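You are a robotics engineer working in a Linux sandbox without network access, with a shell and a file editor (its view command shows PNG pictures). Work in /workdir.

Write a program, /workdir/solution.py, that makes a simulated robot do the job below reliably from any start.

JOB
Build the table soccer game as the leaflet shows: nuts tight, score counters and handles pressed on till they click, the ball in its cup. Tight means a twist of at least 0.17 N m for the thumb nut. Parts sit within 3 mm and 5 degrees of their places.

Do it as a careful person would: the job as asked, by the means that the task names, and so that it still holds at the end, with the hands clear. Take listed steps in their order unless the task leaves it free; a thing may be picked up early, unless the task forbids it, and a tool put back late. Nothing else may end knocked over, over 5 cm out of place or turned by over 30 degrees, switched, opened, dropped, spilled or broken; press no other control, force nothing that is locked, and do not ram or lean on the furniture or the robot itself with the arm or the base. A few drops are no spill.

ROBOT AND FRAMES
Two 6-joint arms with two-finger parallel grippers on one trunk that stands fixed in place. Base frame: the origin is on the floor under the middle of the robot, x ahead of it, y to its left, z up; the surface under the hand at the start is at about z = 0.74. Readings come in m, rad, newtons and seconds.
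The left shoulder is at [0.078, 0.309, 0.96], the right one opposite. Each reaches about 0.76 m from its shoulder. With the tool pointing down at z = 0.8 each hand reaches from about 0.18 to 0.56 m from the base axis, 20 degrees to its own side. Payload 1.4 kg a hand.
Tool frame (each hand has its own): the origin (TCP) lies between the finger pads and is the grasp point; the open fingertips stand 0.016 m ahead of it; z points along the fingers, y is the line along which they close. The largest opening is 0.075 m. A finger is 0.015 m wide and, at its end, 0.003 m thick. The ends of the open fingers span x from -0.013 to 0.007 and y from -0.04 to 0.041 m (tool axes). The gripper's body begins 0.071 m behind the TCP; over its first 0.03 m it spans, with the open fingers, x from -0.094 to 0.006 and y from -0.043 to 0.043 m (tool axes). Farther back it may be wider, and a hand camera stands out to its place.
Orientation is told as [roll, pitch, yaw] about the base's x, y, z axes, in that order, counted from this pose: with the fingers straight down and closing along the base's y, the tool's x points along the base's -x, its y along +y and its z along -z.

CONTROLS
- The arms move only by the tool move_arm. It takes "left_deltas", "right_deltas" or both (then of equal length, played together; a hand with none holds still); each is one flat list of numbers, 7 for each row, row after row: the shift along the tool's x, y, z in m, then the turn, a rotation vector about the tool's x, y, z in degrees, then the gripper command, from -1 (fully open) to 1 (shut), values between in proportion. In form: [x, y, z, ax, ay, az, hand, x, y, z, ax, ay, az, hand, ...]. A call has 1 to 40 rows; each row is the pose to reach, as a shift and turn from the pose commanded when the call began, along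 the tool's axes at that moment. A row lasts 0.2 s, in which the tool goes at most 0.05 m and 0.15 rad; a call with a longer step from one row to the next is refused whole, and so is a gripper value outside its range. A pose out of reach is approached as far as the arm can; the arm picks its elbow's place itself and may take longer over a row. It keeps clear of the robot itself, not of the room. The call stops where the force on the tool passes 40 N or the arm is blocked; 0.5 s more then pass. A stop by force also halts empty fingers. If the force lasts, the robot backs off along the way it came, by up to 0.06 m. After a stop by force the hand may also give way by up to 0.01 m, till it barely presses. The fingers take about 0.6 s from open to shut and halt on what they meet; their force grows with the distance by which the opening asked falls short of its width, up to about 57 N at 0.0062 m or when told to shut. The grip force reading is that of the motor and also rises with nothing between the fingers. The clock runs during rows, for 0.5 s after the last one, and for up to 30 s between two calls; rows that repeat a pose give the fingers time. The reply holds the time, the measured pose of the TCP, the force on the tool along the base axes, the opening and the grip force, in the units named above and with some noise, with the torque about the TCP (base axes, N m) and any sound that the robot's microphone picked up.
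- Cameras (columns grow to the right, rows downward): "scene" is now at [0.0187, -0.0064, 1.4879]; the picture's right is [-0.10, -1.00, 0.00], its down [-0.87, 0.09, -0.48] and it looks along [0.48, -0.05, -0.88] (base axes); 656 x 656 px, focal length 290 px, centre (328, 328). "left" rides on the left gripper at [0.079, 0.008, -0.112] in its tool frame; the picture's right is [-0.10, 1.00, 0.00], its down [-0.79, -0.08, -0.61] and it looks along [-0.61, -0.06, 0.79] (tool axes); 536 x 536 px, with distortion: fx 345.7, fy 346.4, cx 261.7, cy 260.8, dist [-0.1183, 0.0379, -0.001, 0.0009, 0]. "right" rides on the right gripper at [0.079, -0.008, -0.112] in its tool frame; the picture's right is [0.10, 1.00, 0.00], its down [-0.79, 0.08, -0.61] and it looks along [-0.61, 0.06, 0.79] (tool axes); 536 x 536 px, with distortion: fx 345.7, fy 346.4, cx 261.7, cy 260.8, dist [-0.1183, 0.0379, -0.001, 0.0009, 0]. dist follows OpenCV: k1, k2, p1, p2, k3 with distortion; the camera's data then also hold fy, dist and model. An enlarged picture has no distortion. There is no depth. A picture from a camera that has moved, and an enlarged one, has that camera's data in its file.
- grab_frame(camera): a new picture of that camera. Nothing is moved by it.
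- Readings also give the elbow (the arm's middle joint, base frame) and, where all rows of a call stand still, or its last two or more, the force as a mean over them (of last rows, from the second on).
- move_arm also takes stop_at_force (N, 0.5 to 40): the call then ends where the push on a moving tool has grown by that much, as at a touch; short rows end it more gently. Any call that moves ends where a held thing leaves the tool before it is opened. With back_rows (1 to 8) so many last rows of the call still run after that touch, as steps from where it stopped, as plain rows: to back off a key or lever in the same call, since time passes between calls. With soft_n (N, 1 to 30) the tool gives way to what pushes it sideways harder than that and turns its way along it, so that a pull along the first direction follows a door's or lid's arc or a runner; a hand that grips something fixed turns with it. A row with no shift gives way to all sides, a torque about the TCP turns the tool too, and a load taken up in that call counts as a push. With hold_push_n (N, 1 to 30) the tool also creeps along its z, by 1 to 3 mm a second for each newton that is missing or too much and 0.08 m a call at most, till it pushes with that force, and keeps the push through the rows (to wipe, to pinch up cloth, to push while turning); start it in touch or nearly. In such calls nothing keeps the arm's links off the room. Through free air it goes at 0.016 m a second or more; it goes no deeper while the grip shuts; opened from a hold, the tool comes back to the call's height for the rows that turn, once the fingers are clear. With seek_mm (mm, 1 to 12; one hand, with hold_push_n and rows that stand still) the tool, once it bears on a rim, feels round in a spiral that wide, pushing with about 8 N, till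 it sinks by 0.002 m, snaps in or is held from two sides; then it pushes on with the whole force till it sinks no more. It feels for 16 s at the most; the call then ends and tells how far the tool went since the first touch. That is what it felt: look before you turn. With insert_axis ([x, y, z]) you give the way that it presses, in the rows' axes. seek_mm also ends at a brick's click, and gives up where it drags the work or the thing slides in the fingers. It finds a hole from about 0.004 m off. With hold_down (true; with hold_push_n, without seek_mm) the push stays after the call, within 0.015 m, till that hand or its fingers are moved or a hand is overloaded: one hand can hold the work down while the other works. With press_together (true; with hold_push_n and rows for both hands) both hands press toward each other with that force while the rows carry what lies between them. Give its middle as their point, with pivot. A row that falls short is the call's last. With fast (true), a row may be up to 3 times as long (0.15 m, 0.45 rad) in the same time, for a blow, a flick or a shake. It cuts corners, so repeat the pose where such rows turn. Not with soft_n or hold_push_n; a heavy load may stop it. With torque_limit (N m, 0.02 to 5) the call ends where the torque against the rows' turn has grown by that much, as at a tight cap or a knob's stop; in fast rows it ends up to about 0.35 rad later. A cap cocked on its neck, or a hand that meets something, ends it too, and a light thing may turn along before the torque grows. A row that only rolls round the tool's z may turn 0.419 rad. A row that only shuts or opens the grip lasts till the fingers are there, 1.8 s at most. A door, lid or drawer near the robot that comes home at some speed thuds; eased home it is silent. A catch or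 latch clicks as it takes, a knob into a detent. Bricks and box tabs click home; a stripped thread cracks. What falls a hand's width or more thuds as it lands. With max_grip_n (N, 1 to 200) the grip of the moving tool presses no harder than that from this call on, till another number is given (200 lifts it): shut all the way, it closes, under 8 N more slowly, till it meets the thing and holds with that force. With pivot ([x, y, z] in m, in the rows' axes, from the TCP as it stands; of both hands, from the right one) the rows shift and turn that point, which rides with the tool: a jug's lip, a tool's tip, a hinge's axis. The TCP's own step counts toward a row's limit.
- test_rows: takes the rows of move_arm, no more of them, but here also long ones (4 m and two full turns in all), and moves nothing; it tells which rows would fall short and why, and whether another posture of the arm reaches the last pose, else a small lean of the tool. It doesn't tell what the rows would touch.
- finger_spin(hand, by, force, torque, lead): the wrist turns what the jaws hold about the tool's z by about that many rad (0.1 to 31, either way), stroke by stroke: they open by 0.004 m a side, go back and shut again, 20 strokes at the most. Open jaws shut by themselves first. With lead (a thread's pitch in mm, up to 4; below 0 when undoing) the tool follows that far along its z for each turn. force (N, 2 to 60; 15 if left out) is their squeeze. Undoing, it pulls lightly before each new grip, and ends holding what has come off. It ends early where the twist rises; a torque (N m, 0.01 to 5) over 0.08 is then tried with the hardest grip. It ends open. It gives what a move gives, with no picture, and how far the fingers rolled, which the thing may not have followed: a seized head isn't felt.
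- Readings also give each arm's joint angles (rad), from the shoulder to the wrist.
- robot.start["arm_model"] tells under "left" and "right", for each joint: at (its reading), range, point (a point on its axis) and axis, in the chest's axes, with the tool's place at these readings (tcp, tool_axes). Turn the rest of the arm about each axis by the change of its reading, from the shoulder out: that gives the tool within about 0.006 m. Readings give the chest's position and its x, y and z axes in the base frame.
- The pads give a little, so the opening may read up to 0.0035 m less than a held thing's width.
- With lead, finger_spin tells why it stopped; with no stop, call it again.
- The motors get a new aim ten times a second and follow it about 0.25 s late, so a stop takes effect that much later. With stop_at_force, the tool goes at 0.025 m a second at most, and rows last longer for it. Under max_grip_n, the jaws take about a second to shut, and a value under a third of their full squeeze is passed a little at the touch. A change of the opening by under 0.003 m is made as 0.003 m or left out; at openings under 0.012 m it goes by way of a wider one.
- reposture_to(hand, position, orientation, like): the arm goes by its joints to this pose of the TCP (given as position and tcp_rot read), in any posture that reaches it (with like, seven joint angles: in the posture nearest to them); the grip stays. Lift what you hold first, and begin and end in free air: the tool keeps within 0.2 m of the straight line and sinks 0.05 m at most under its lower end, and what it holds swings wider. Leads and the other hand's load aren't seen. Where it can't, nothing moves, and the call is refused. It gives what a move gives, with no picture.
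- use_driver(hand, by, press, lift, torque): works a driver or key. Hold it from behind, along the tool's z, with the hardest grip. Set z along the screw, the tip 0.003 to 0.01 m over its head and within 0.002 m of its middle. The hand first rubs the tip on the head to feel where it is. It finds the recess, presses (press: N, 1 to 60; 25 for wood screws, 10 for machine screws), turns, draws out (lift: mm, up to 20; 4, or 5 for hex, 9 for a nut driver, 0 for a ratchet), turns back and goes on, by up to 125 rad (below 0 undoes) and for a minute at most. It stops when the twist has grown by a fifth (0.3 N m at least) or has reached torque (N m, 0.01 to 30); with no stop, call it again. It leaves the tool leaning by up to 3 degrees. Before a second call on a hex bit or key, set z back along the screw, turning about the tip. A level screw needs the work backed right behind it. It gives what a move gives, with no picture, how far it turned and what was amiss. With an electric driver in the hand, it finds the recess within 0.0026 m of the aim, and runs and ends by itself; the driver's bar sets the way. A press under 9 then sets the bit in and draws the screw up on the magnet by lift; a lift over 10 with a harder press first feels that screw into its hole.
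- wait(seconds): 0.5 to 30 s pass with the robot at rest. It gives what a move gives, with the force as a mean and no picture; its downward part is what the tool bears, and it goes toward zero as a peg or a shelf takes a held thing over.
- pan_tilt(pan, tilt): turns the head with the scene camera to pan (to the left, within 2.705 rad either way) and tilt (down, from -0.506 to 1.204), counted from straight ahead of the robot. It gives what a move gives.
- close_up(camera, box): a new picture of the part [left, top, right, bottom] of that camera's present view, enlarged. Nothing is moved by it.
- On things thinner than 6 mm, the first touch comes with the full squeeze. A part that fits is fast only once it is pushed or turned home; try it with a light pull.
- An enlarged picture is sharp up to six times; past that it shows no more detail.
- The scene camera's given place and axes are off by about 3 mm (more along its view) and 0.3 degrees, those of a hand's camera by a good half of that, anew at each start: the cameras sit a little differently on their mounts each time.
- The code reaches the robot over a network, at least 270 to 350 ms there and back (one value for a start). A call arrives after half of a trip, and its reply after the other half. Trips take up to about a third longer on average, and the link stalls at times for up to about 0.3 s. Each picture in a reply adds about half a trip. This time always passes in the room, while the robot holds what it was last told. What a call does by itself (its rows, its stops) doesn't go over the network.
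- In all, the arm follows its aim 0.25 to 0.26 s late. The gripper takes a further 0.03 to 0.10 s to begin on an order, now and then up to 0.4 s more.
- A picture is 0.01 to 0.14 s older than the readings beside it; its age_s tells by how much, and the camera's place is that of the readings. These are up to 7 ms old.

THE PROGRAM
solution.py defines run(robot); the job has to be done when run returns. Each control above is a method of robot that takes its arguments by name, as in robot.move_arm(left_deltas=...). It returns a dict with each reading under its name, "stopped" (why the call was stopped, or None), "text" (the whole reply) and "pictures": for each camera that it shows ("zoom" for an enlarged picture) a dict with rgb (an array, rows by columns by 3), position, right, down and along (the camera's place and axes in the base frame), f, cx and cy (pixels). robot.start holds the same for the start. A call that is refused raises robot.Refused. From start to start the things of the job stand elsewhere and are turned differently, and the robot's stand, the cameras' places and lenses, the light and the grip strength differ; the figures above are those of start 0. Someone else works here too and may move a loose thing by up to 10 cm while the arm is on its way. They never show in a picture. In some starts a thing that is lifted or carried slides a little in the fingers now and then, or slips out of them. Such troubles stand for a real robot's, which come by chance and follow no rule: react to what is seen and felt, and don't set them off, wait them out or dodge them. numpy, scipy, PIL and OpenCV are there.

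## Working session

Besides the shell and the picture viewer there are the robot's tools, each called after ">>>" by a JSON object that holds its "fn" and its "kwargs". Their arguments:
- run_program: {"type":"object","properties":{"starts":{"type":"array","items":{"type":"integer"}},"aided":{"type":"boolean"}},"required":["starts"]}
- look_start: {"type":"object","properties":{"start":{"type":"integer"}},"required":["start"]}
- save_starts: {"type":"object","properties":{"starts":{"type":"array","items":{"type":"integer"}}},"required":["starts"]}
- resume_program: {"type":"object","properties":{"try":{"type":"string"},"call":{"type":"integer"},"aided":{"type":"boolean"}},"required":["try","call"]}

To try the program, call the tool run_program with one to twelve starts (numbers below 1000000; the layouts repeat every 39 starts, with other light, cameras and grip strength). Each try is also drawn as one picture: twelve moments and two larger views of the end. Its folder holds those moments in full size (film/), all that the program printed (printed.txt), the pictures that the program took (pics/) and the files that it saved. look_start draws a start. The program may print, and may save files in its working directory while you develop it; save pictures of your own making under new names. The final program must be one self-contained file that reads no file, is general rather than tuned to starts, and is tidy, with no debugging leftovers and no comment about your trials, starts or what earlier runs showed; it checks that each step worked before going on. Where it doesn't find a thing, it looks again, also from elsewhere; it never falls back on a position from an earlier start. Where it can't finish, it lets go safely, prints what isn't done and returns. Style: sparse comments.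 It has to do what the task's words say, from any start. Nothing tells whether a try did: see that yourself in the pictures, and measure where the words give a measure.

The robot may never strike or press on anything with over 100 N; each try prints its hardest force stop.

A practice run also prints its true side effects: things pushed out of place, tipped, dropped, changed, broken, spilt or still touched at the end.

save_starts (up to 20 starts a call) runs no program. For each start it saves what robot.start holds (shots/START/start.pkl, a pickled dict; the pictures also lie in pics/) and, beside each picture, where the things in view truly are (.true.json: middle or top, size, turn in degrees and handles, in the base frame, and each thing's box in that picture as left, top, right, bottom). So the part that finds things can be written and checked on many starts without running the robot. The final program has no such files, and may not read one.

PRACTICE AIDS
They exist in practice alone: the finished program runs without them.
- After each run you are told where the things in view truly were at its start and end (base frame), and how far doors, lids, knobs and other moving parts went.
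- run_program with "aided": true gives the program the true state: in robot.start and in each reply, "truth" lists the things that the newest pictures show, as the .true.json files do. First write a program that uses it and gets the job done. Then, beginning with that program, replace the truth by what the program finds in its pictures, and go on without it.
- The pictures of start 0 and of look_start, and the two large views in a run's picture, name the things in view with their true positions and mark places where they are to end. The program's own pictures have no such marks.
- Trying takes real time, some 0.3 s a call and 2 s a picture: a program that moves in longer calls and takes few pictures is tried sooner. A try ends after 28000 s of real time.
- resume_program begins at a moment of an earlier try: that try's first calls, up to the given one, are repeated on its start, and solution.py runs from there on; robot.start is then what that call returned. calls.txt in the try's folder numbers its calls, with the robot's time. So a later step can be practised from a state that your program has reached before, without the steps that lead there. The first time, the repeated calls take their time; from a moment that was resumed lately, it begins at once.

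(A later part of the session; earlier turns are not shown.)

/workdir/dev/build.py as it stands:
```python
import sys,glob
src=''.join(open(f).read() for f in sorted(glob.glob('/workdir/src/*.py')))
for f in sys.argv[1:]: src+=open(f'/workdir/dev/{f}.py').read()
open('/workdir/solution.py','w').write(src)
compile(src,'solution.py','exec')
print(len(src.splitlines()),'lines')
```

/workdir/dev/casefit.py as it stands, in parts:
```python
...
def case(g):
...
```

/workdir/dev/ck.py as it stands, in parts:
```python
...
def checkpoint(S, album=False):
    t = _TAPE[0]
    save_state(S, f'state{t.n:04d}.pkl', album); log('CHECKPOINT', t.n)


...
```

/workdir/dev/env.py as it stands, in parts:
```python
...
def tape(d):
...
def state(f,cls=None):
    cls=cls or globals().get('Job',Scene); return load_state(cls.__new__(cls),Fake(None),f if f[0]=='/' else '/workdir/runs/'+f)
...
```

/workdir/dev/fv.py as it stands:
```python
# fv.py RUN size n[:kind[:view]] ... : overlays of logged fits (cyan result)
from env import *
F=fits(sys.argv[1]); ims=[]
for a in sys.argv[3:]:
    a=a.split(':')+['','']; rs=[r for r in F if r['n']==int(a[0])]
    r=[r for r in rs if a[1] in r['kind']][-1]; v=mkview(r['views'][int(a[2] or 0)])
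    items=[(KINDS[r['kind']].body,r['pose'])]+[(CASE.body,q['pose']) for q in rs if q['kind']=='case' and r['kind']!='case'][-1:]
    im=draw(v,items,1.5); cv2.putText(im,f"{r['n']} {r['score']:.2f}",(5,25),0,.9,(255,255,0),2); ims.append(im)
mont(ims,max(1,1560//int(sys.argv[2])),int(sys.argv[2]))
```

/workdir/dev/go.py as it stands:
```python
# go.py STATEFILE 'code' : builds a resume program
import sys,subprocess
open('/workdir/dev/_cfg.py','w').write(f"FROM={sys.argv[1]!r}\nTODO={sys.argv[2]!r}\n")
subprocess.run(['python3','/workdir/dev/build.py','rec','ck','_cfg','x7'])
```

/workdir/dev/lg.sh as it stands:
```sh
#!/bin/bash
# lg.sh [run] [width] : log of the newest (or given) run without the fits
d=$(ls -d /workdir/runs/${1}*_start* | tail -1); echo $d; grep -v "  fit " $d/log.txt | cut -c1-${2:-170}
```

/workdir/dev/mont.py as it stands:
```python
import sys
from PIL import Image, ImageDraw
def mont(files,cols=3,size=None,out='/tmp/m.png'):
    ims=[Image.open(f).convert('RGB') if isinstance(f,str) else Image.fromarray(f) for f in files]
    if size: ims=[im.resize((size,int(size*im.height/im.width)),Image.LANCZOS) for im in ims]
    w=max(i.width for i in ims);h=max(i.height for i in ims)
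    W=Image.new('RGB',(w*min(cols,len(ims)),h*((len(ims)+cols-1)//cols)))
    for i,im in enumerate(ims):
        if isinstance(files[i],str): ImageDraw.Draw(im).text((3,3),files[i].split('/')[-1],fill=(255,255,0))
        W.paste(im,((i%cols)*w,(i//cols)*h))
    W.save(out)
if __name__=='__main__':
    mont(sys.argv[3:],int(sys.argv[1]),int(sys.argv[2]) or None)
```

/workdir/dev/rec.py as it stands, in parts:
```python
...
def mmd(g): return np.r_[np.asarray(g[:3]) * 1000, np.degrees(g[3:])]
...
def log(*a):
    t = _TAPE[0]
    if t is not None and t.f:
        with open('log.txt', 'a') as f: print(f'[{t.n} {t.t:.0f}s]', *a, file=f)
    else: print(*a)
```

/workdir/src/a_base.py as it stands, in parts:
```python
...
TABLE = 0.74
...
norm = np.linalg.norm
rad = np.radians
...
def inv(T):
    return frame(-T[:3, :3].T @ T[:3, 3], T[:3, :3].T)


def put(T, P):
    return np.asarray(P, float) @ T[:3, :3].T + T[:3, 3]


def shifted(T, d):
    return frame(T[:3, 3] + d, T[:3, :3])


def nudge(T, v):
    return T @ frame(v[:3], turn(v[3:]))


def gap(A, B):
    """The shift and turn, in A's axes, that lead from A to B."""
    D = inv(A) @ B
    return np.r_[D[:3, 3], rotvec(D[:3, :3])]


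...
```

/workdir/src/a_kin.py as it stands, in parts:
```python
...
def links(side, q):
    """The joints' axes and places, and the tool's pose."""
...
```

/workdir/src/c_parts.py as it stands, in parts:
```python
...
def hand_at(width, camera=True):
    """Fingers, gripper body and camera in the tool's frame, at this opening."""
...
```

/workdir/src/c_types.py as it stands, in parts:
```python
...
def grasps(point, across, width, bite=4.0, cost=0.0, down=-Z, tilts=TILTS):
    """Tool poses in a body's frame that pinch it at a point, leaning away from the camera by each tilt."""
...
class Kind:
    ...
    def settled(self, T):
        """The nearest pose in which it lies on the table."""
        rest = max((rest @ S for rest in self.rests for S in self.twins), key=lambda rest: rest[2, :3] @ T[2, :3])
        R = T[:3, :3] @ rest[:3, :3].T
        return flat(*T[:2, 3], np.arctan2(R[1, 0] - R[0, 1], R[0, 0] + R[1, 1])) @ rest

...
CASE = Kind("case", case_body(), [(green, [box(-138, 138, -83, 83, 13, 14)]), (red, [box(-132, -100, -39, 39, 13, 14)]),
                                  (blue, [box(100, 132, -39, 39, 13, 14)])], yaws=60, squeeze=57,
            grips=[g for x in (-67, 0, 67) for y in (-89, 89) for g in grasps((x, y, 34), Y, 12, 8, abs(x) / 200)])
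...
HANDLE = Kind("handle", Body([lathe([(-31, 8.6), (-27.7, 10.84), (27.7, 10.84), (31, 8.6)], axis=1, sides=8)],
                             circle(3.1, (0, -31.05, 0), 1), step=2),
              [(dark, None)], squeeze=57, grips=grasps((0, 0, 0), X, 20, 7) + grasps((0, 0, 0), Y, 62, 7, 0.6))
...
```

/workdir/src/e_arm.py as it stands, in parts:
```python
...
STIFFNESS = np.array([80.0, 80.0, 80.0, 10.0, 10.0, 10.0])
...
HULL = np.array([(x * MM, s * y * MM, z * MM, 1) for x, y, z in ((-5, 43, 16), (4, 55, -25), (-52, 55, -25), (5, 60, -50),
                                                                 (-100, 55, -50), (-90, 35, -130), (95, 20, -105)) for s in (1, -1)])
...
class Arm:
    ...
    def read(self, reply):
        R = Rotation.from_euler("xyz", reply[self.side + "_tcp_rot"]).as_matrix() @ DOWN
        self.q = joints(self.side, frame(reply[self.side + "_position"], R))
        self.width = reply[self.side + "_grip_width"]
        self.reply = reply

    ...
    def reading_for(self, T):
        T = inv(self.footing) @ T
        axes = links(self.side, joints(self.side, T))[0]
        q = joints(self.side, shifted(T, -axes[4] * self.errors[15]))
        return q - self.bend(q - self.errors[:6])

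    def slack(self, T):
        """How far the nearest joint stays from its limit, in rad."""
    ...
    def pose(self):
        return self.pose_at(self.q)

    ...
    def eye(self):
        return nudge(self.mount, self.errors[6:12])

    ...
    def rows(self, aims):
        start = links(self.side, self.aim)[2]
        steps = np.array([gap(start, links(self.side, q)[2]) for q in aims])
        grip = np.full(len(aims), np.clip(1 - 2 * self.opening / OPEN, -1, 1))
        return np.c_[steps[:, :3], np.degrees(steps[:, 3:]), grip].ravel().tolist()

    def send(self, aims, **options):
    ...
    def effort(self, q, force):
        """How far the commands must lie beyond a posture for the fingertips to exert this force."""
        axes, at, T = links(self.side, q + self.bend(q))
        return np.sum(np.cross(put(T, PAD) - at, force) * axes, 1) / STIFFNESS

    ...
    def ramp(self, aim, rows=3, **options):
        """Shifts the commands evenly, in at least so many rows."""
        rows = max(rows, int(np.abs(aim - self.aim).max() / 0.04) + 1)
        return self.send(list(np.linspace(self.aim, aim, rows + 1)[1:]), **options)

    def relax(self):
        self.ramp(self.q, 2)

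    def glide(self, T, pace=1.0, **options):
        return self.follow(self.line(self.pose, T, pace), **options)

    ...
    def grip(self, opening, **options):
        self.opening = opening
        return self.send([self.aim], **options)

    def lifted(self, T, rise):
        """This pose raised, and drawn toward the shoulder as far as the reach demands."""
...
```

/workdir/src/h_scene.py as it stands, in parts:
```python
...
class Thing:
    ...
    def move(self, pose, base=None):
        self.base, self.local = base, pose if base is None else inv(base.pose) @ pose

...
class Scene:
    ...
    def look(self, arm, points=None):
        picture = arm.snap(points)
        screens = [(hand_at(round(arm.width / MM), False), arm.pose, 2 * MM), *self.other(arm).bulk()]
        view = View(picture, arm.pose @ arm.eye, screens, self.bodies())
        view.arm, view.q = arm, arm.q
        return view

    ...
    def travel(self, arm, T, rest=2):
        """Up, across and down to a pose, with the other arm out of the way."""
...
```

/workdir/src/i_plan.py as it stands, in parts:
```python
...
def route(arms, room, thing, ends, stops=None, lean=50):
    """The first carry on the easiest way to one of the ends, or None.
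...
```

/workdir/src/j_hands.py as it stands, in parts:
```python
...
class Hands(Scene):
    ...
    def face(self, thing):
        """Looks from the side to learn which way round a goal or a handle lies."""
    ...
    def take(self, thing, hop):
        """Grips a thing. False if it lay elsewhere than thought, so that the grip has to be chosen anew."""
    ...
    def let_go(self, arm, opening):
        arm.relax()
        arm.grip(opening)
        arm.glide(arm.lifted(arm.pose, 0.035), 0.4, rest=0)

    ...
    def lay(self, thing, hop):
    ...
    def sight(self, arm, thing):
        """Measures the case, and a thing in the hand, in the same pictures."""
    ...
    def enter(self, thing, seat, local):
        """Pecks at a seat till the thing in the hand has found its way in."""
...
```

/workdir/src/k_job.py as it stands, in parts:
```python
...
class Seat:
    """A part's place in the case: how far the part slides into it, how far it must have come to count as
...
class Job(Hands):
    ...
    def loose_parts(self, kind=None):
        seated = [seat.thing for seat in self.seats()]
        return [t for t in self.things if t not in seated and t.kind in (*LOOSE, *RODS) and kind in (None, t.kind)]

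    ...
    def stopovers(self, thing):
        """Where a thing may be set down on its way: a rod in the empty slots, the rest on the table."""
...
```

```bash
cd /workdir
cat > /tmp/code.py <<'EOF'
seat=Seat("handle", HANDLE, (-34,-(135.5+31-15),50), 180, 15, 4, lean=10); seat.way=Y
thing=[t for t in S.loose_parts(HANDLE) if abs(t.pose[0,3]-.288)<.01][0]
R.glide(R.lifted(R.pose,.03))
S.face(thing)
for _ in range(5):
    ends = CASE.settled(S.case.pose) @ seat.local @ np.array(HANDLE.twins)
    room=S.room(thing)
    HANDLE.costs[HANDLE.widths>.05]=np.inf
    hop=route([R],room,thing,(ends,np.zeros(len(ends))),S.stopovers(thing)[1],seat.lean)
    if S.take(thing,hop):
        if hop.stop<0: break
        S.lay(thing,hop)
way=S.case.pose[:3,:3]@seat.way
S.travel(R, shifted(S.case.pose @ seat.local @ inv(thing.local), -way*.052))
checkpoint(S)
S.enter(thing,seat,seat.local)
checkpoint(S)
aim=R.aim
for F in range(1,30,1):
    R.ramp(aim+R.effort(R.q,way*F)*.0+R.effort(R.q,way*1.0)*F,2); R.send([R.aim])
    g=gap(S.case.pose@seat.local,thing.pose)
    log('F',F,'eff %.1f'%(np.linalg.lstsq(np.array([R.effort(R.q,v) for v in np.eye(3)]).T*STIFFNESS[:,None],(R.aim-R.q)*STIFFNESS,rcond=None)[0]@way),mmd(g),R.reply['right_contact_force'],[l for l in R.reply['text'].split('\n') if 'sound' in l or 'click' in l])
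    if g[1]<-.03: break
R.relax(); views=S.sight(R,thing); log('rel',mmd(gap(S.case.pose@seat.local,thing.pose)),S.case.pose[:2,3]*1000)
checkpoint(S)
EOF
python3 dev/go.py 029_start8/state0581.pkl "$(cat /tmp/code.py)"
```

```text
1892 lines
```

>>> {"fn": "resume_program", "kwargs": {"try": "029_start8", "call": 581}}

```text
start 8: the program ran to its end; ended at 1263 s after 58 calls; force stops 0; side effects: kicker handle0 is still touched; picture: runs/030_start8/film.png
truly, at the start (base frame, m): soccer game case middle [0.468, -0.149, 0.781], turned -88.0 degrees; red defense rod middle [0.456, 0.432, 0.776], turned -137.0 degrees; blue attack rod middle [0.484, 0.347, 0.776], turned -137.0 degrees; red attack rod middle [0.442, 0.475, 0.776], turned -137.0 degrees; blue defense rod middle [0.47, 0.39, 0.776], turned -137.0 degrees; goal middle [0.253, -0.159, 0.76], turned 83.0 degrees; side rail middle [0.435, 0.175, 0.746], turned -106.0 degrees; goal middle [0.528, -0.34, 0.76], turned 35.0 degrees; side rail middle [0.45, -0.435, 0.746], turned 83.0 degrees; small ball middle [0.34, -0.353, 0.751], turned -102.0 degrees; rod handle middle [0.285, 0.057, 0.75], turned -159.0 degrees; thumb nut middle [0.559, 0.001, 0.746], turned -71.0 degrees; rod handle middle [0.34, 0.075, 0.75], turned 0.0 degrees; thumb nut middle [0.344, -0.001, 0.746], turned -173.0 degrees; rod handle middle [0.404, 0.043, 0.75], turned -163.0 degrees; thumb nut middle [0.243, 0.141, 0.746], turned 106.0 degrees
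truly, at the end (base frame, m): soccer game case middle [0.347, -0.132, 0.781], turned -83.0 degrees; red defense rod middle [0.248, -0.129, 0.785], turned -173.0 degrees; blue attack rod middle [0.315, -0.138, 0.786], turned 21.0 degrees; red attack rod middle [0.382, -0.115, 0.785], turned 8.0 degrees; blue defense rod middle [0.448, -0.123, 0.785], turned 7.0 degrees; goal middle [0.191, -0.153, 0.779], turned 97.0 degrees; side rail middle [0.359, -0.22, 0.804], turned 97.0 degrees; goal middle [0.502, -0.113, 0.774], turned -82.0 degrees; side rail middle [0.338, -0.043, 0.804], turned 97.0 degrees; small ball middle [0.34, -0.353, 0.751], turned -102.0 degrees; rod handle middle [0.335, -0.281, 0.795], turned -39.0 degrees; thumb nut middle [0.559, 0.001, 0.746], turned -71.0 degrees; rod handle middle [0.34, 0.075, 0.75], turned 0.0 degrees; thumb nut middle [0.491, -0.204, 0.816], turned 4.0 degrees; rod handle middle [0.404, 0.043, 0.75], turned -163.0 degrees; thumb nut middle [0.243, 0.141, 0.746], turned 106.0 degrees
```

```bash
cd /workdir && dev/lg.sh
```

```text
/workdir/runs/030_start8
[585 1182s]   face handle 1.0 False
[585 1182s] route handle 1 hops 2.0 right 2 checks [ 353.58 -308.51] tilts 0.0 0.0
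[591 1199s]   hover [ 1.45  1.09 -0.68  0.05 -0.    0.09]
[592 1202s]   at grasp [ 2.89  2.26 -0.56  0.06  0.12  0.08]
[594 1204s]   width 19.2 20.0 [ 3.11  2.24 -0.66 -0.05  0.11  0.09]
[596 1214s] CHECKPOINT 596
[601 1219s]   peck 0 sunk -9.1 track [ 1.99 -8.58  0.97] off [-0.42 24.09  0.87  0.34 -0.05  0.  ]
[604 1224s]   peck 1 sunk 4.3 track [-0.19  5.41  1.45] off [ 1.08 10.69  0.75  0.14 -0.02 -0.01]
[604 1224s] CHECKPOINT 604
[606 1228s] F 1 eff 1.3 [ 1.07  6.17  0.84 -0.55  0.09  0.14] [1.1, 0.1, -0.9] []
[608 1230s] F 2 eff 1.2 [ 1.41  1.48  1.14 -1.63  0.21  0.27] [1.6, -1.0, -1.3] []
[610 1232s] F 3 eff 2.2 [ 2.14  0.38  1.54 -1.98  0.18  0.16] [2.9, -0.7, -1.8] []
[612 1234s] F 4 eff 1.6 [ 2.32 -3.51  1.16 -2.54  0.37  0.28] [3.0, -1.0, -1.6] []
[614 1236s] F 5 eff 2.1 [ 2.35 -4.55  0.96 -2.6   0.31  0.34] [1.6, -0.8, -2.4] []
[616 1238s] F 6 eff 2.6 [ 2.65 -6.18  1.06 -2.94  0.34  0.46] [1.0, -1.7, -3.0] []
[618 1240s] F 7 eff 3.5 [ 2.59 -6.59  1.05 -3.06  0.23  0.46] [0.6, -1.5, -2.6] []
[620 1243s] F 8 eff 4.2 [ 2.63 -6.9   1.26 -3.    0.33  0.46] [1.2, -3.1, -2.5] []
[622 1245s] F 9 eff 5.2 [ 2.77 -7.24  1.26 -3.12  0.34  0.46] [2.1, -4.2, -0.4] []
[624 1247s] F 10 eff 6.1 [ 3.39 -7.88  1.36 -3.24  0.12  0.46] [1.5, -4.6, -2.2] []
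[626 1249s] F 11 eff 4.9 [  8.31 -15.09   1.03  -4.51  -0.9    0.36] [1.6, -2.7, -4.2] []
[628 1251s] F 12 eff 5.4 [  9.61 -17.66   0.92  -5.22  -1.14   0.21] [0.6, -3.2, -3.4] []
[630 1254s] F 13 eff 5.2 [ 11.02 -22.03   1.03  -6.17  -1.42  -0.05] [0.8, -3.2, -3.9] []
[632 1256s] F 14 eff 5.8 [ 12.04 -24.77   1.33  -6.98  -1.54  -0.02] [0.3, -2.8, -4.6] []
[634 1258s] F 15 eff 4.9 [ 12.59 -29.78   2.05  -7.84  -1.67   0.13] [0.2, -2.7, -4.7] []
[636 1260s] F 16 eff 5.2 [ 12.73 -32.02   2.45  -8.37  -1.86   0.1 ] [0.5, -2.2, -4.9] []
[639 1262s] rel [ 12.74 -27.46   1.05  -7.23  -1.75  -0.32] [ 363.13 -152.62]
[639 1262s] CHECKPOINT 639
```

```bash
cd /workdir/dev && grep "  fit" ../runs/030_start8/log.txt | cut -c1-120 | tail -14; python3 fv.py 030_start8 390 598:handle 598:case 601:handle 601:case 604:handle 604:case 639:handle 639:case
```

```text
[585 1182s]   fit handle [ 0.76 -2.    0.2  -0.35 -0.09  0.02] 0.99 = 0.97 1.0 86
[588 1194s]   fit handle [-0.14  2.46 -0.06 -0.06 -0.07  0.15] 0.88 = 0.78 1.0 74
[591 1199s]   fit handle [-0.18  0.51 -0.27 -0.14  0.06  0.01] 0.85 = 0.72 0.99 73
[598 1214s]   fit case [0. 0. 0. 0. 0. 0.] 0.0 = 0.0 0.0 0
[598 1214s]   fit case [0. 0. 0. 0. 0. 0.] 0.0 = 0.0 0.0 0
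[598 1214s]   fit handle [-0.08 -0.21 -0.37  0.2  -0.09 -0.36] 0.83 = 0.69 0.99 60
[601 1219s]   fit case [0. 0. 0. 0. 0. 0.] 0.0 = 0.0 0.0 0
[601 1219s]   fit case [0. 0. 0. 0. 0. 0.] 0.0 = 0.0 0.0 0
[601 1219s]   fit handle [-0.05 -0.25 -0.36  0.17 -0.1  -0.33] 0.91 = 0.82 0.99 51
[604 1224s]   fit case [ 1.3   0.65  0.34 -0.04  0.02  0.12] 0.83 = 1.0 0.48 88
[604 1224s]   fit handle [-0.07 -0.25 -0.35  0.15 -0.13 -0.32] 0.91 = 0.82 0.99 51
[639 1262s]   fit case [ 1.59 -3.06 -1.5   0.16 -0.52 -2.56] 0.31 = 0.17 0.4 59
[639 1262s]   fit case [ -1.82  16.62 -25.08   0.15  -0.1   -2.8 ] 0.6 = 0.37 0.68 163
[639 1262s]   fit handle [-0.02  1.23  0.56  0.7  -0.   -0.52] 0.8 = 0.65 0.99 16
```

View /tmp/m.png

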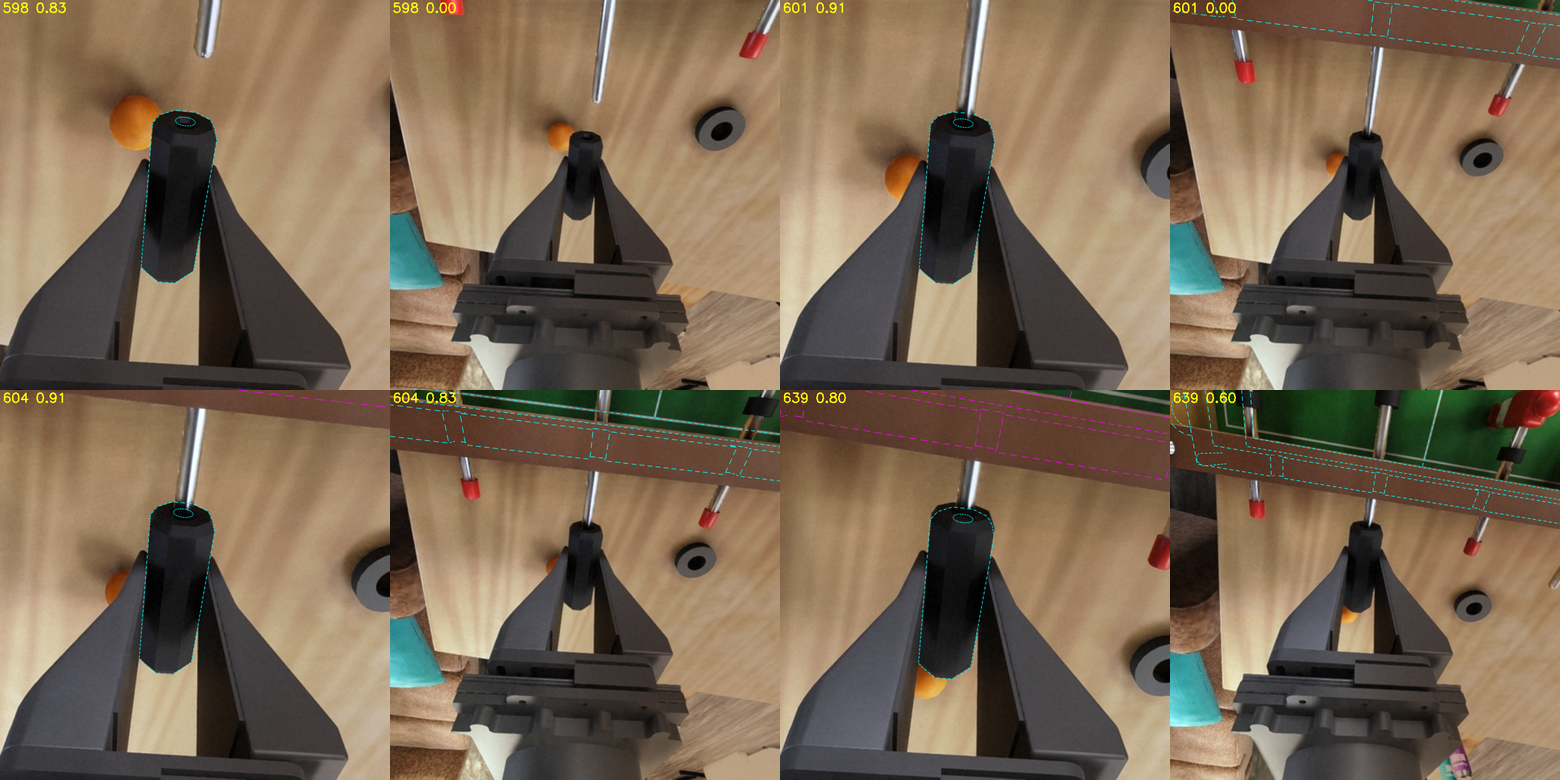

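```bash
cd /workdir && cat > /tmp/code.py <<'EOF'
seat=Seat("handle", HANDLE, (-34,-(135.5+31-15),50), 180, 15, 4, lean=10); seat.way=Y
thing=[t for t in S.things if t.base is R][0]
way=S.case.pose[:3,:3]@seat.way
S.park=lambda arm:None
Gs=[S.case.pose@g[0] for g in grasps((-34,89,64),Y,18,3,tilts=(0,))]
log([(L.slack(G),roomy('left',G),G[:3,0]) for G in Gs])
G=max(Gs,key=lambda G:min(L.slack(G),.2)*roomy('left',G))
L.opening=.04; S.travel(L,shifted(G,Z*.03)); L.glide(G,.3)
L.opening=0; L.send([(L.aim+L.q)/2],max_grip_n=57); L.grip(0); log('w',L.width)
def force(A): return np.linalg.lstsq(np.array([A.effort(A.q,v) for v in np.eye(3)]).T*STIFFNESS[:,None],(A.aim-A.q)*STIFFNESS,rcond=None)[0]
R.glide(shifted(S.case.pose@seat.local@inv(thing.local),way*.007),.2,free=False)
checkpoint(S)
q0=R.reading_for(shifted(S.case.pose@seat.local@inv(thing.local),way*.008)); l0=L.q; p0=L.pose
for F in range(2,40,2):
    ra=list(np.linspace(R.aim,q0+R.effort(q0,way*F),4)[1:]); la=list(np.linspace(L.aim,l0+L.effort(l0,-way*F),4)[1:])
    r=robot.move_arm(right_deltas=R.rows(ra+ra[-1:]),left_deltas=L.rows(la+la[-1:])); R.read(r); L.read(r); R.aim=ra[-1]; L.aim=la[-1]
    g=gap(S.case.pose@seat.local,thing.pose)
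    log('F',F,'eff %.1f %.1f'%(force(R)@way,force(L)@way),mmd(g),'L %.1f'%((L.pose-p0)[:3,3]@way*1000),r['right_contact_force'],[l for l in r['text'].split('\n') if 'sound' in l or 'click' in l or 'hear' in l])
    if g[1]<-.03 or r['stopped'] or 'reach' in r['text'] or 'click' in r['text']: break
log([k for k in r if not k.startswith(('left','right'))])
ra=list(np.linspace(R.aim,R.q,12)[1:]); la=list(np.linspace(L.aim,L.q,12)[1:])
r=robot.move_arm(right_deltas=R.rows(ra+ra[-1:]),left_deltas=L.rows(la+la[-1:])); R.read(r); L.read(r); R.aim=ra[-1]; L.aim=la[-1]
views=S.sight(R,thing); log('rel',mmd(gap(S.case.pose@seat.local,thing.pose)),S.case.pose[:2,3]*1000)
del S.park
checkpoint(S)
EOF
python3 dev/go.py 030_start8/state0604.pkl "$(cat /tmp/code.py)"
```

```text
1892 lines
```

>>> {"fn": "resume_program", "kwargs": {"try": "030_start8", "call": 604}}

```text
start 8: the program ran to its end; ended at 1237 s after 5 calls; force stops 0; side effects: kicker handle0 is still touched; kicker rail1 is still touched; picture: runs/031_start8/film.png
truly, at the start (base frame, m): soccer game case middle [0.468, -0.149, 0.781], turned -88.0 degrees; red defense rod middle [0.456, 0.432, 0.776], turned -137.0 degrees; blue attack rod middle [0.484, 0.347, 0.776], turned -137.0 degrees; red attack rod middle [0.442, 0.475, 0.776], turned -137.0 degrees; blue defense rod middle [0.47, 0.39, 0.776], turned -137.0 degrees; goal middle [0.253, -0.159, 0.76], turned 83.0 degrees; side rail middle [0.435, 0.175, 0.746], turned -106.0 degrees; goal middle [0.528, -0.34, 0.76], turned 35.0 degrees; side rail middle [0.45, -0.435, 0.746], turned 83.0 degrees; small ball middle [0.34, -0.353, 0.751], turned -102.0 degrees; rod handle middle [0.285, 0.057, 0.75], turned -159.0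 degrees; thumb nut middle [0.559, 0.001, 0.746], turned -71.0 degrees; rod handle middle [0.34, 0.075, 0.75], turned 0.0 degrees; thumb nut middle [0.344, -0.001, 0.746], turned -173.0 degrees; rod handle middle [0.404, 0.043, 0.75], turned -163.0 degrees; thumb nut middle [0.243, 0.141, 0.746], turned 106.0 degrees
truly, at the end (base frame, m): soccer game case middle [0.358, -0.153, 0.781], turned -80.0 degrees; red defense rod middle [0.258, -0.154, 0.785], turned 10.0 degrees; blue attack rod middle [0.327, -0.164, 0.786], turned 167.0 degrees; red attack rod middle [0.391, -0.134, 0.785], turned 14.0 degrees; blue defense rod middle [0.458, -0.138, 0.785], turned -170.0 degrees; goal middle [0.202, -0.181, 0.779], turned 100.0 degrees; side rail middle [0.374, -0.239, 0.804], turned 100.0 degrees; goal middle [0.51, -0.125, 0.774], turned -79.0 degrees; side rail middle [0.344, -0.065, 0.805], turned 100.0 degrees; small ball middle [0.34, -0.353, 0.751], turned -102.0 degrees; rod handle middle [0.351, -0.303, 0.796], turned 86.0 degrees; thumb nut middle [0.559, 0.001, 0.746], turned -71.0 degrees; rod handle middle [0.34, 0.075, 0.75], turned 0.0 degrees; thumb nut middle [0.504, -0.217, 0.816], turned 6.0 degrees; rod handle middle [0.404, 0.043, 0.75], turned -163.0 degrees; thumb nut middle [0.243, 0.141, 0.746], turned 106.0 degrees
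ict(globals(), S=S, L=S.left, R=S.right, robot=robot))
    ~~~~^^^^^^^^^^^^^^^^^^^^^^^^^^^^^^^^^^^^^^^^^^^^^^^^^^^^^^^^^^^^^^
  File "<string>", line 12, in <module>
  File "solution.py", line 1859, in checkpoint
    save_state(S, f'state{t.n:04d}.pkl', album); log('CHECKPOINT', t.n)
    ~~~~~~~~~~^^^^^^^^^^^^^^^^^^^^^^^^^^^^^^^^^
  File "solution.py", line 1850, in save_state
    with open(name, 'wb') as f: P(f).dump(S.__dict__)
                                ~~~~~~~~~^^^^^^^^^^^^
_pickle.PicklingError: Can't pickle <function <lambda> at 0x7fe66cbc1620>: import of module '<run_path>' failed
```

```bash
cd /workdir && dev/lg.sh
```

```text
/workdir/runs/031_start8
[604 0s] [(np.float64(0.3457167650348899), np.True_, array([-0.99, -0.17,  0.  ])), (np.float64(0.1637220864585276), np.True_, array([ 0.99,  0.17, -0.  ]))]
[608 1234s] w 0.0169
[609 1236s] Traceback (most recent call last):
  File "solution.py", line 1890, in run
    exec(TODO, dict(globals(), S=S, L=S.left, R=S.right, robot=robot))
    ~~~~^^^^^^^^^^^^^^^^^^^^^^^^^^^^^^^^^^^^^^^^^^^^^^^^^^^^^^^^^^^^^^
  File "<string>", line 12, in <module>
  File "solution.py", line 1859, in checkpoint
    save_state(S, f'state{t.n:04d}.pkl', album); log('CHECKPOINT', t.n)
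    ~~~~~~~~~~^^^^^^^^^^^^^^^^^^^^^^^^^^^^^^^^^
  File "solution.py", line 1850, in save_state
    with open(name, 'wb') as f: P(f).dump(S.__dict__)
                                ~~~~~~~~~^^^^^^^^^^^^
_pickle.PicklingError: Can't pickle <function <lambda> at 0x7fe66cbc1620>: import of module '<run_path>' failed
```

```bash
cd /workdir && sed -i '/^del S.park/d; s/^L.opening=.04; S.travel(L,shifted(G,Z\*.03)); /L.opening=.04; S.travel(L,shifted(G,Z*.03)); del S.park; /' /tmp/code.py && python3 dev/go.py 030_start8/state0604.pkl "$(cat /tmp/code.py)"
```

```text
1892 lines
```

>>> {"fn": "resume_program", "kwargs": {"try": "030_start8", "call": 604}}

```text
start 8: the program ran to its end; ended at 1254 s after 16 calls; force stops 0; side effects: kicker handle0 is still touched; kicker rail1 is still touched; picture: runs/032_start8/film.png
truly, at the start (base frame, m): soccer game case middle [0.468, -0.149, 0.781], turned -88.0 degrees; red defense rod middle [0.456, 0.432, 0.776], turned -137.0 degrees; blue attack rod middle [0.484, 0.347, 0.776], turned -137.0 degrees; red attack rod middle [0.442, 0.475, 0.776], turned -137.0 degrees; blue defense rod middle [0.47, 0.39, 0.776], turned -137.0 degrees; goal middle [0.253, -0.159, 0.76], turned 83.0 degrees; side rail middle [0.435, 0.175, 0.746], turned -106.0 degrees; goal middle [0.528, -0.34, 0.76], turned 35.0 degrees; side rail middle [0.45, -0.435, 0.746], turned 83.0 degrees; small ball middle [0.34, -0.353, 0.751], turned -102.0 degrees; rod handle middle [0.285, 0.057, 0.75], turned -159.0 degrees; thumb nut middle [0.559, 0.001, 0.746], turned -71.0 degrees; rod handle middle [0.34, 0.075, 0.75], turned 0.0 degrees; thumb nut middle [0.344, -0.001, 0.746], turned -173.0 degrees; rod handle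 middle [0.404, 0.043, 0.75], turned -163.0 degrees; thumb nut middle [0.243, 0.141, 0.746], turned 106.0 degrees
truly, at the end (base frame, m): soccer game case middle [0.343, -0.09, 0.781], turned -80.0 degrees; red defense rod middle [0.244, -0.093, 0.785], turned -170.0 degrees; blue attack rod middle [0.314, -0.119, 0.785], turned 10.0 degrees; red attack rod middle [0.376, -0.072, 0.785], turned -170.0 degrees; goal middle [0.188, -0.118, 0.779], turned 100.0 degrees; side rail middle [0.359, -0.176, 0.804], turned 100.0 degrees; goal middle [0.496, -0.064, 0.774], turned -80.0 degrees; side rail middle [0.329, -0.002, 0.806], turned 100.0 degrees; small ball middle [0.34, -0.353, 0.751], turned -102.0 degrees; rod handle middle [0.377, -0.359, 0.799], turned 111.0 degrees; thumb nut middle [0.559, 0.001, 0.746], turned -71.0 degrees; rod handle middle [0.34, 0.075, 0.75], turned 0.0 degrees; thumb nut middle [0.489, -0.154, 0.816], turned 6.0 degrees; rod handle middle [0.403, 0.049, 0.75], turned -167.0 degrees; thumb nut middle [0.243, 0.141, 0.746], turned 106.0 degrees; rod handle middle [0.457, 0.062, 0.75], turned -4.0 degrees
```

```bash
cd /workdir && dev/lg.sh
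```

```text
/workdir/runs/032_start8
[604 0s] [(np.float64(0.3457167650348899), np.True_, array([-0.99, -0.17,  0.  ])), (np.float64(0.1637220864585276), np.True_, array([ 0.99,  0.17, -0.  ]))]
[608 1234s] w 0.0169
[609 1236s] CHECKPOINT 609
[610 1238s] F 2 eff 2.2 -1.8 [-0.04 -9.11  1.33 -0.47  0.24  0.14] L -1.3 [0.6, -0.9, -0.3] []
[611 1240s] F 4 eff 3.8 -3.6 [ 0.57 -9.85  1.43 -0.54  0.07  0.14] L -1.8 [0.3, -2.9, 0.3] []
[612 1241s] F 6 eff 5.6 -5.9 [  0.99 -10.87   1.12  -0.77  -0.03   0.25] L -2.5 [-0.9, -5.0, 0.3] []
[613 1243s] F 8 eff 7.4 -7.8 [  0.83 -11.25   1.22  -0.77  -0.03   0.25] L -3.0 [0.1, -6.9, -0.6] []
[614 1244s] F 10 eff 9.5 -9.6 [  1.39 -11.47   1.02  -0.89  -0.13   0.31] L -3.5 [1.5, -9.1, -0.5] []
[615 1246s] F 12 eff 11.2 -11.4 [  1.14 -12.37   1.32  -1.06  -0.13   0.25] L -4.2 [1.3, -11.5, -0.1] []
[616 1248s] F 14 eff 12.9 -13.2 [  1.27 -12.8    1.32  -1.06  -0.13   0.25] L -4.9 [1.1, -13.2, -0.1] []
[617 1250s] STOPPED move_arm stopped in row 4 (left hand): the arm was blocked; the commanded pose is now the measured one
[617 1250s] F 16 eff 16.1 -16.2 [-0.86 -4.26  0.34  1.25  0.23  0.13] L 3.1 [1.1, -0.6, -0.5] []
[617 1250s] ['stopped', 'text', 'time', 'chest position', 'chest axes', 'stops so far', 'stopped in row 4 (left hand)', 'pictures']
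[620 1253s] rel [-15.85  57.31   4.42  13.81   3.1   -1.23] [ 363.13 -152.62]
[620 1253s] CHECKPOINT 620
```

```bash
cd /workdir/dev && cat > t.py <<'EOF'
from env import *
S=state('032_start8/state0609.pkl'); T=tape('/workdir/runs/032_start8')
cmd={a.side:links(a.side,a.aim)[2] for a in S.arms}
for n,k,r in T[6:]:
    if 'left_deltas' in k and 'right_deltas' in k:
        out=[]
        for a in S.arms:
            d=np.reshape(k[a.side+'_deltas'],(-1,7))[-1]; cmd[a.side]=nudge(cmd[a.side],np.r_[d[:3],rad(d[3:6])])
            before=links(a.side,a.q)[2]; a.read(r); g=gap(links(a.side,a.q)[2],cmd[a.side]); out+=[norm(g[:3])*1000,norm(g[3:])*1000]
        print(np.round(out),r['stopped'])
        if r['stopped']: print(r['text'][-500:]); break
EOF
OMP_NUM_THREADS=1 python3 t.py
```

```text
[13. 52.  8. 32.] None
[ 27. 108.  17.  69.] None
[ 41. 160.  25. 104.] None
[ 56. 215.  34. 143.] None
[ 70. 271.  42. 179.] None
[ 84. 326.  50. 215.] None
[ 99. 380.  59. 254.] None
[121. 468.  76. 333.] stopped in row 4 (left hand): the arm was blocked; the commanded pose is now the measured one
06]
right_grip_width: 0.0192
right_grasp_force: 57.8
right_joint angles: [-0.099, 0.344, 0.0, 2.171, 0.634, 1.637, 1.347]
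right_elbow: [0.1681, -0.3111, 1.209]
left joints allow a turn about the tool's z of: [3.316, -0.873]
right joints allow a turn about the tool's z of: [0.698, -3.665]
chest position: [0.0, 0.0002, 0.9599]
chest axes: [[1.0, 0.0, 0.0], [0.0, 1.0, 0.0], [0.0, 0.0, 1.0]]
stops so far: 1
stopped in row 4 (left hand): the arm was blocked; the commanded pose is now the measured one
```

```bash
cd /workdir && cat > /tmp/code.py <<'EOF'
seat=Seat("handle", HANDLE, (-34,-(135.5+31-15),50), 180, 15, 4, lean=10); seat.way=Y
thing=[t for t in S.things if t.base is R][0]
C=S.case.pose; way=C[:3,:3]@seat.way
R.glide(shifted(C@seat.local@inv(thing.local),way*.012),.15,free=False); log('slid',mmd(gap(C@seat.local,thing.pose)))
thing.move(thing.pose,S.case); S.let_go(R,.04)
def pick(arm,point,width,bite,s):
    Gs=[C@g[0] for g in grasps(point,X,width,bite,tilts=(50,))]
    G=max(Gs,key=lambda G:G[:3,2]@way*s); log(arm.side,arm.slack(G),roomy(arm.side,G),np.degrees(arm.reading_for(G)),'low',put(G,hand_at(40).corners)[:,2].min()-TABLE)
    return G
GR=pick(R,thing.local[:3,3]*1000+[0,-8,0],20,5,1); GL=pick(L,(-34,130,54),8,5,-1)
S.park=lambda arm:None
for A,G,w in((R,GR,.04),(L,GL,.03)):
    A.opening=w; S.travel(A,shifted(G,Z*.025)); S.look(A); A.glide(G,.3); log(mmd(gap(G,A.pose))); S.look(A)
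    A.opening=0; A.send([(A.aim+A.q)/2],max_grip_n=57); A.grip(0); log('w',A.width)
del S.park
def force(A): return np.linalg.lstsq(np.array([A.effort(A.q,v) for v in np.eye(3)]).T*STIFFNESS[:,None],(A.aim-A.q)*STIFFNESS,rcond=None)[0]
checkpoint(S)
P0={A:A.pose for A in S.arms}; sg={R:1,L:-1}
def both(aims):
    r=robot.move_arm(**{A.side+'_deltas':A.rows(aims[A]) for A in S.arms})
    for A in S.arms: A.read(r); A.aim=A.q if r['stopped'] else aims[A][-1]
    return r
for F in range(4,40,2):
    tr={A:(A.pose-P0[A])[:3,3]@way for A in S.arms}; mid=(tr[L]+tr[R])/2
    q={A:A.reading_for(shifted(P0[A],way*(tr[A]-mid))) for A in S.arms}
    aims={A:list(np.linspace(A.aim,q[A]+A.effort(q[A],way*F*sg[A]),4)[[1,2,3,3]]) for A in S.arms}
    r=both(aims)
    log('F',F,'eff %.1f %.1f'%(force(R)@way,force(L)@way),'R',C[:3,:3].T@(R.pose-P0[R])[:3,3]*1000,'L',C[:3,:3].T@(L.pose-P0[L])[:3,3]*1000,'lag',[round(norm((links(A.side,A.aim)[2]-links(A.side,A.q)[2])[:3,3])*1000) for A in S.arms],r['right_contact_force'])
    if r['stopped'] or 'reach' in r['text'] or 'click' in r['text']: log(r['text'][-200:]); break
log([k for k in r if not k.startswith(('left','right'))])
both({A:list(np.linspace(A.aim,A.q,9)[1:]) for A in S.arms})
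S.let_go(L,.03); S.let_go(R,.04); S.look(R)
checkpoint(S)
EOF
python3 dev/go.py 030_start8/state0604.pkl "$(cat /tmp/code.py)"
```

```text
1892 lines
```

>>> {"fn": "resume_program", "kwargs": {"try": "030_start8", "call": 604}}

```text
start 8: the program ran to its end; ended at 1246 s after 11 calls; force stops 0; side effects: kicker handle0 is still touched; picture: runs/033_start8/film.png
truly, at the start (base frame, m): soccer game case middle [0.468, -0.149, 0.781], turned -88.0 degrees; red defense rod middle [0.456, 0.432, 0.776], turned -137.0 degrees; blue attack rod middle [0.484, 0.347, 0.776], turned -137.0 degrees; red attack rod middle [0.442, 0.475, 0.776], turned -137.0 degrees; blue defense rod middle [0.47, 0.39, 0.776], turned -137.0 degrees; goal middle [0.253, -0.159, 0.76], turned 83.0 degrees; side rail middle [0.435, 0.175, 0.746], turned -106.0 degrees; goal middle [0.528, -0.34, 0.76], turned 35.0 degrees; side rail middle [0.45, -0.435, 0.746], turned 83.0 degrees; small ball middle [0.34, -0.353, 0.751], turned -102.0 degrees; rod handle middle [0.285, 0.057, 0.75], turned -159.0 degrees; thumb nut middle [0.559, 0.001, 0.746], turned -71.0 degrees; rod handle middle [0.34, 0.075, 0.75], turned 0.0 degrees; thumb nut middle [0.344, -0.001, 0.746], turned -173.0 degrees; rod handle middle [0.404, 0.043, 0.75], turned -163.0 degrees; thumb nut middle [0.243, 0.141, 0.746], turned 106.0 degrees
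truly, at the end (base frame, m): soccer game case middle [0.358, -0.153, 0.781], turned -80.0 degrees; red defense rod middle [0.259, -0.155, 0.785], turned -170.0 degrees; blue attack rod middle [0.326, -0.16, 0.785], turned -170.0 degrees; red attack rod middle [0.391, -0.134, 0.785], turned -126.0 degrees; blue defense rod middle [0.458, -0.138, 0.785], turned -170.0 degrees; goal middle [0.202, -0.181, 0.779], turned 100.0 degrees; side rail middle [0.374, -0.24, 0.804], turned 100.0 degrees; goal middle [0.51, -0.125, 0.774], turned -79.0 degrees; side rail middle [0.344, -0.064, 0.804], turned 100.0 degrees; small ball middle [0.34, -0.353, 0.751], turned -102.0 degrees; rod handle middle [0.35, -0.299, 0.793], turned -9.0 degrees; thumb nut middle [0.559, 0.001, 0.746], turned -71.0 degrees; rod handle middle [0.34, 0.075, 0.75], turned 0.0 degrees; rod handle middle [0.404, 0.043, 0.75], turned -163.0 degrees; thumb nut middle [0.243, 0.141, 0.746], turned 106.0 degrees; rod handle middle [0.457, 0.062, 0.75], turned -4.0 degrees
Traceback (most recent call last):
  File "solution.py", line 1890, in run
    exec(TODO, dict(globals(), S=S, L=S.left, R=S.right, robot=robot))
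    ~~~~^^^^^^^^^^^^^^^^^^^^^^^^^^^^^^^^^^^^^^^^^^^^^^^^^^^^^^^^^^^^^^
  File "<string>", line 13, in <module>
  File "solution.py", line 1180, in travel
    raise Trouble("a move was cut short")
<run_path>.Trouble: a move was cut short
```

```bash
cd /workdir && dev/lg.sh
```

```text
/workdir/runs/033_start8
[605 1227s] slid [-1.33 -9.93  0.84  0.21  0.16  0.13]
[608 1232s] right 0.3744384791078701 True [-25.75  51.61  97.7   66.81  34.87 -45.31] low 0.02746976127388545
[608 1232s] left -0.5882019003228098 True [-37.78  33.45 145.67 -39.84 -31.59 151.67] low 0.024935221338163616
[611 1238s] [ 1.37 -2.2   0.44  0.46  0.23  0.37]
[614 1241s] w 0.019
[615 1246s] ['left hand out of reach, approached as far as the arm can: row 17 (row 17: joint 6 at its end (1 is at the shoulder); short by 0.007 m and 0.035 rad)']
[615 1246s] Traceback (most recent call last):
  File "solution.py", line 1890, in run
    exec(TODO, dict(globals(), S=S, L=S.left, R=S.right, robot=robot))
    ~~~~^^^^^^^^^^^^^^^^^^^^^^^^^^^^^^^^^^^^^^^^^^^^^^^^^^^^^^^^^^^^^^
  File "<string>", line 13, in <module>
  File "solution.py", line 1180, in travel
    raise Trouble("a move was cut short")
<run_path>.Trouble: a move was cut short
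```

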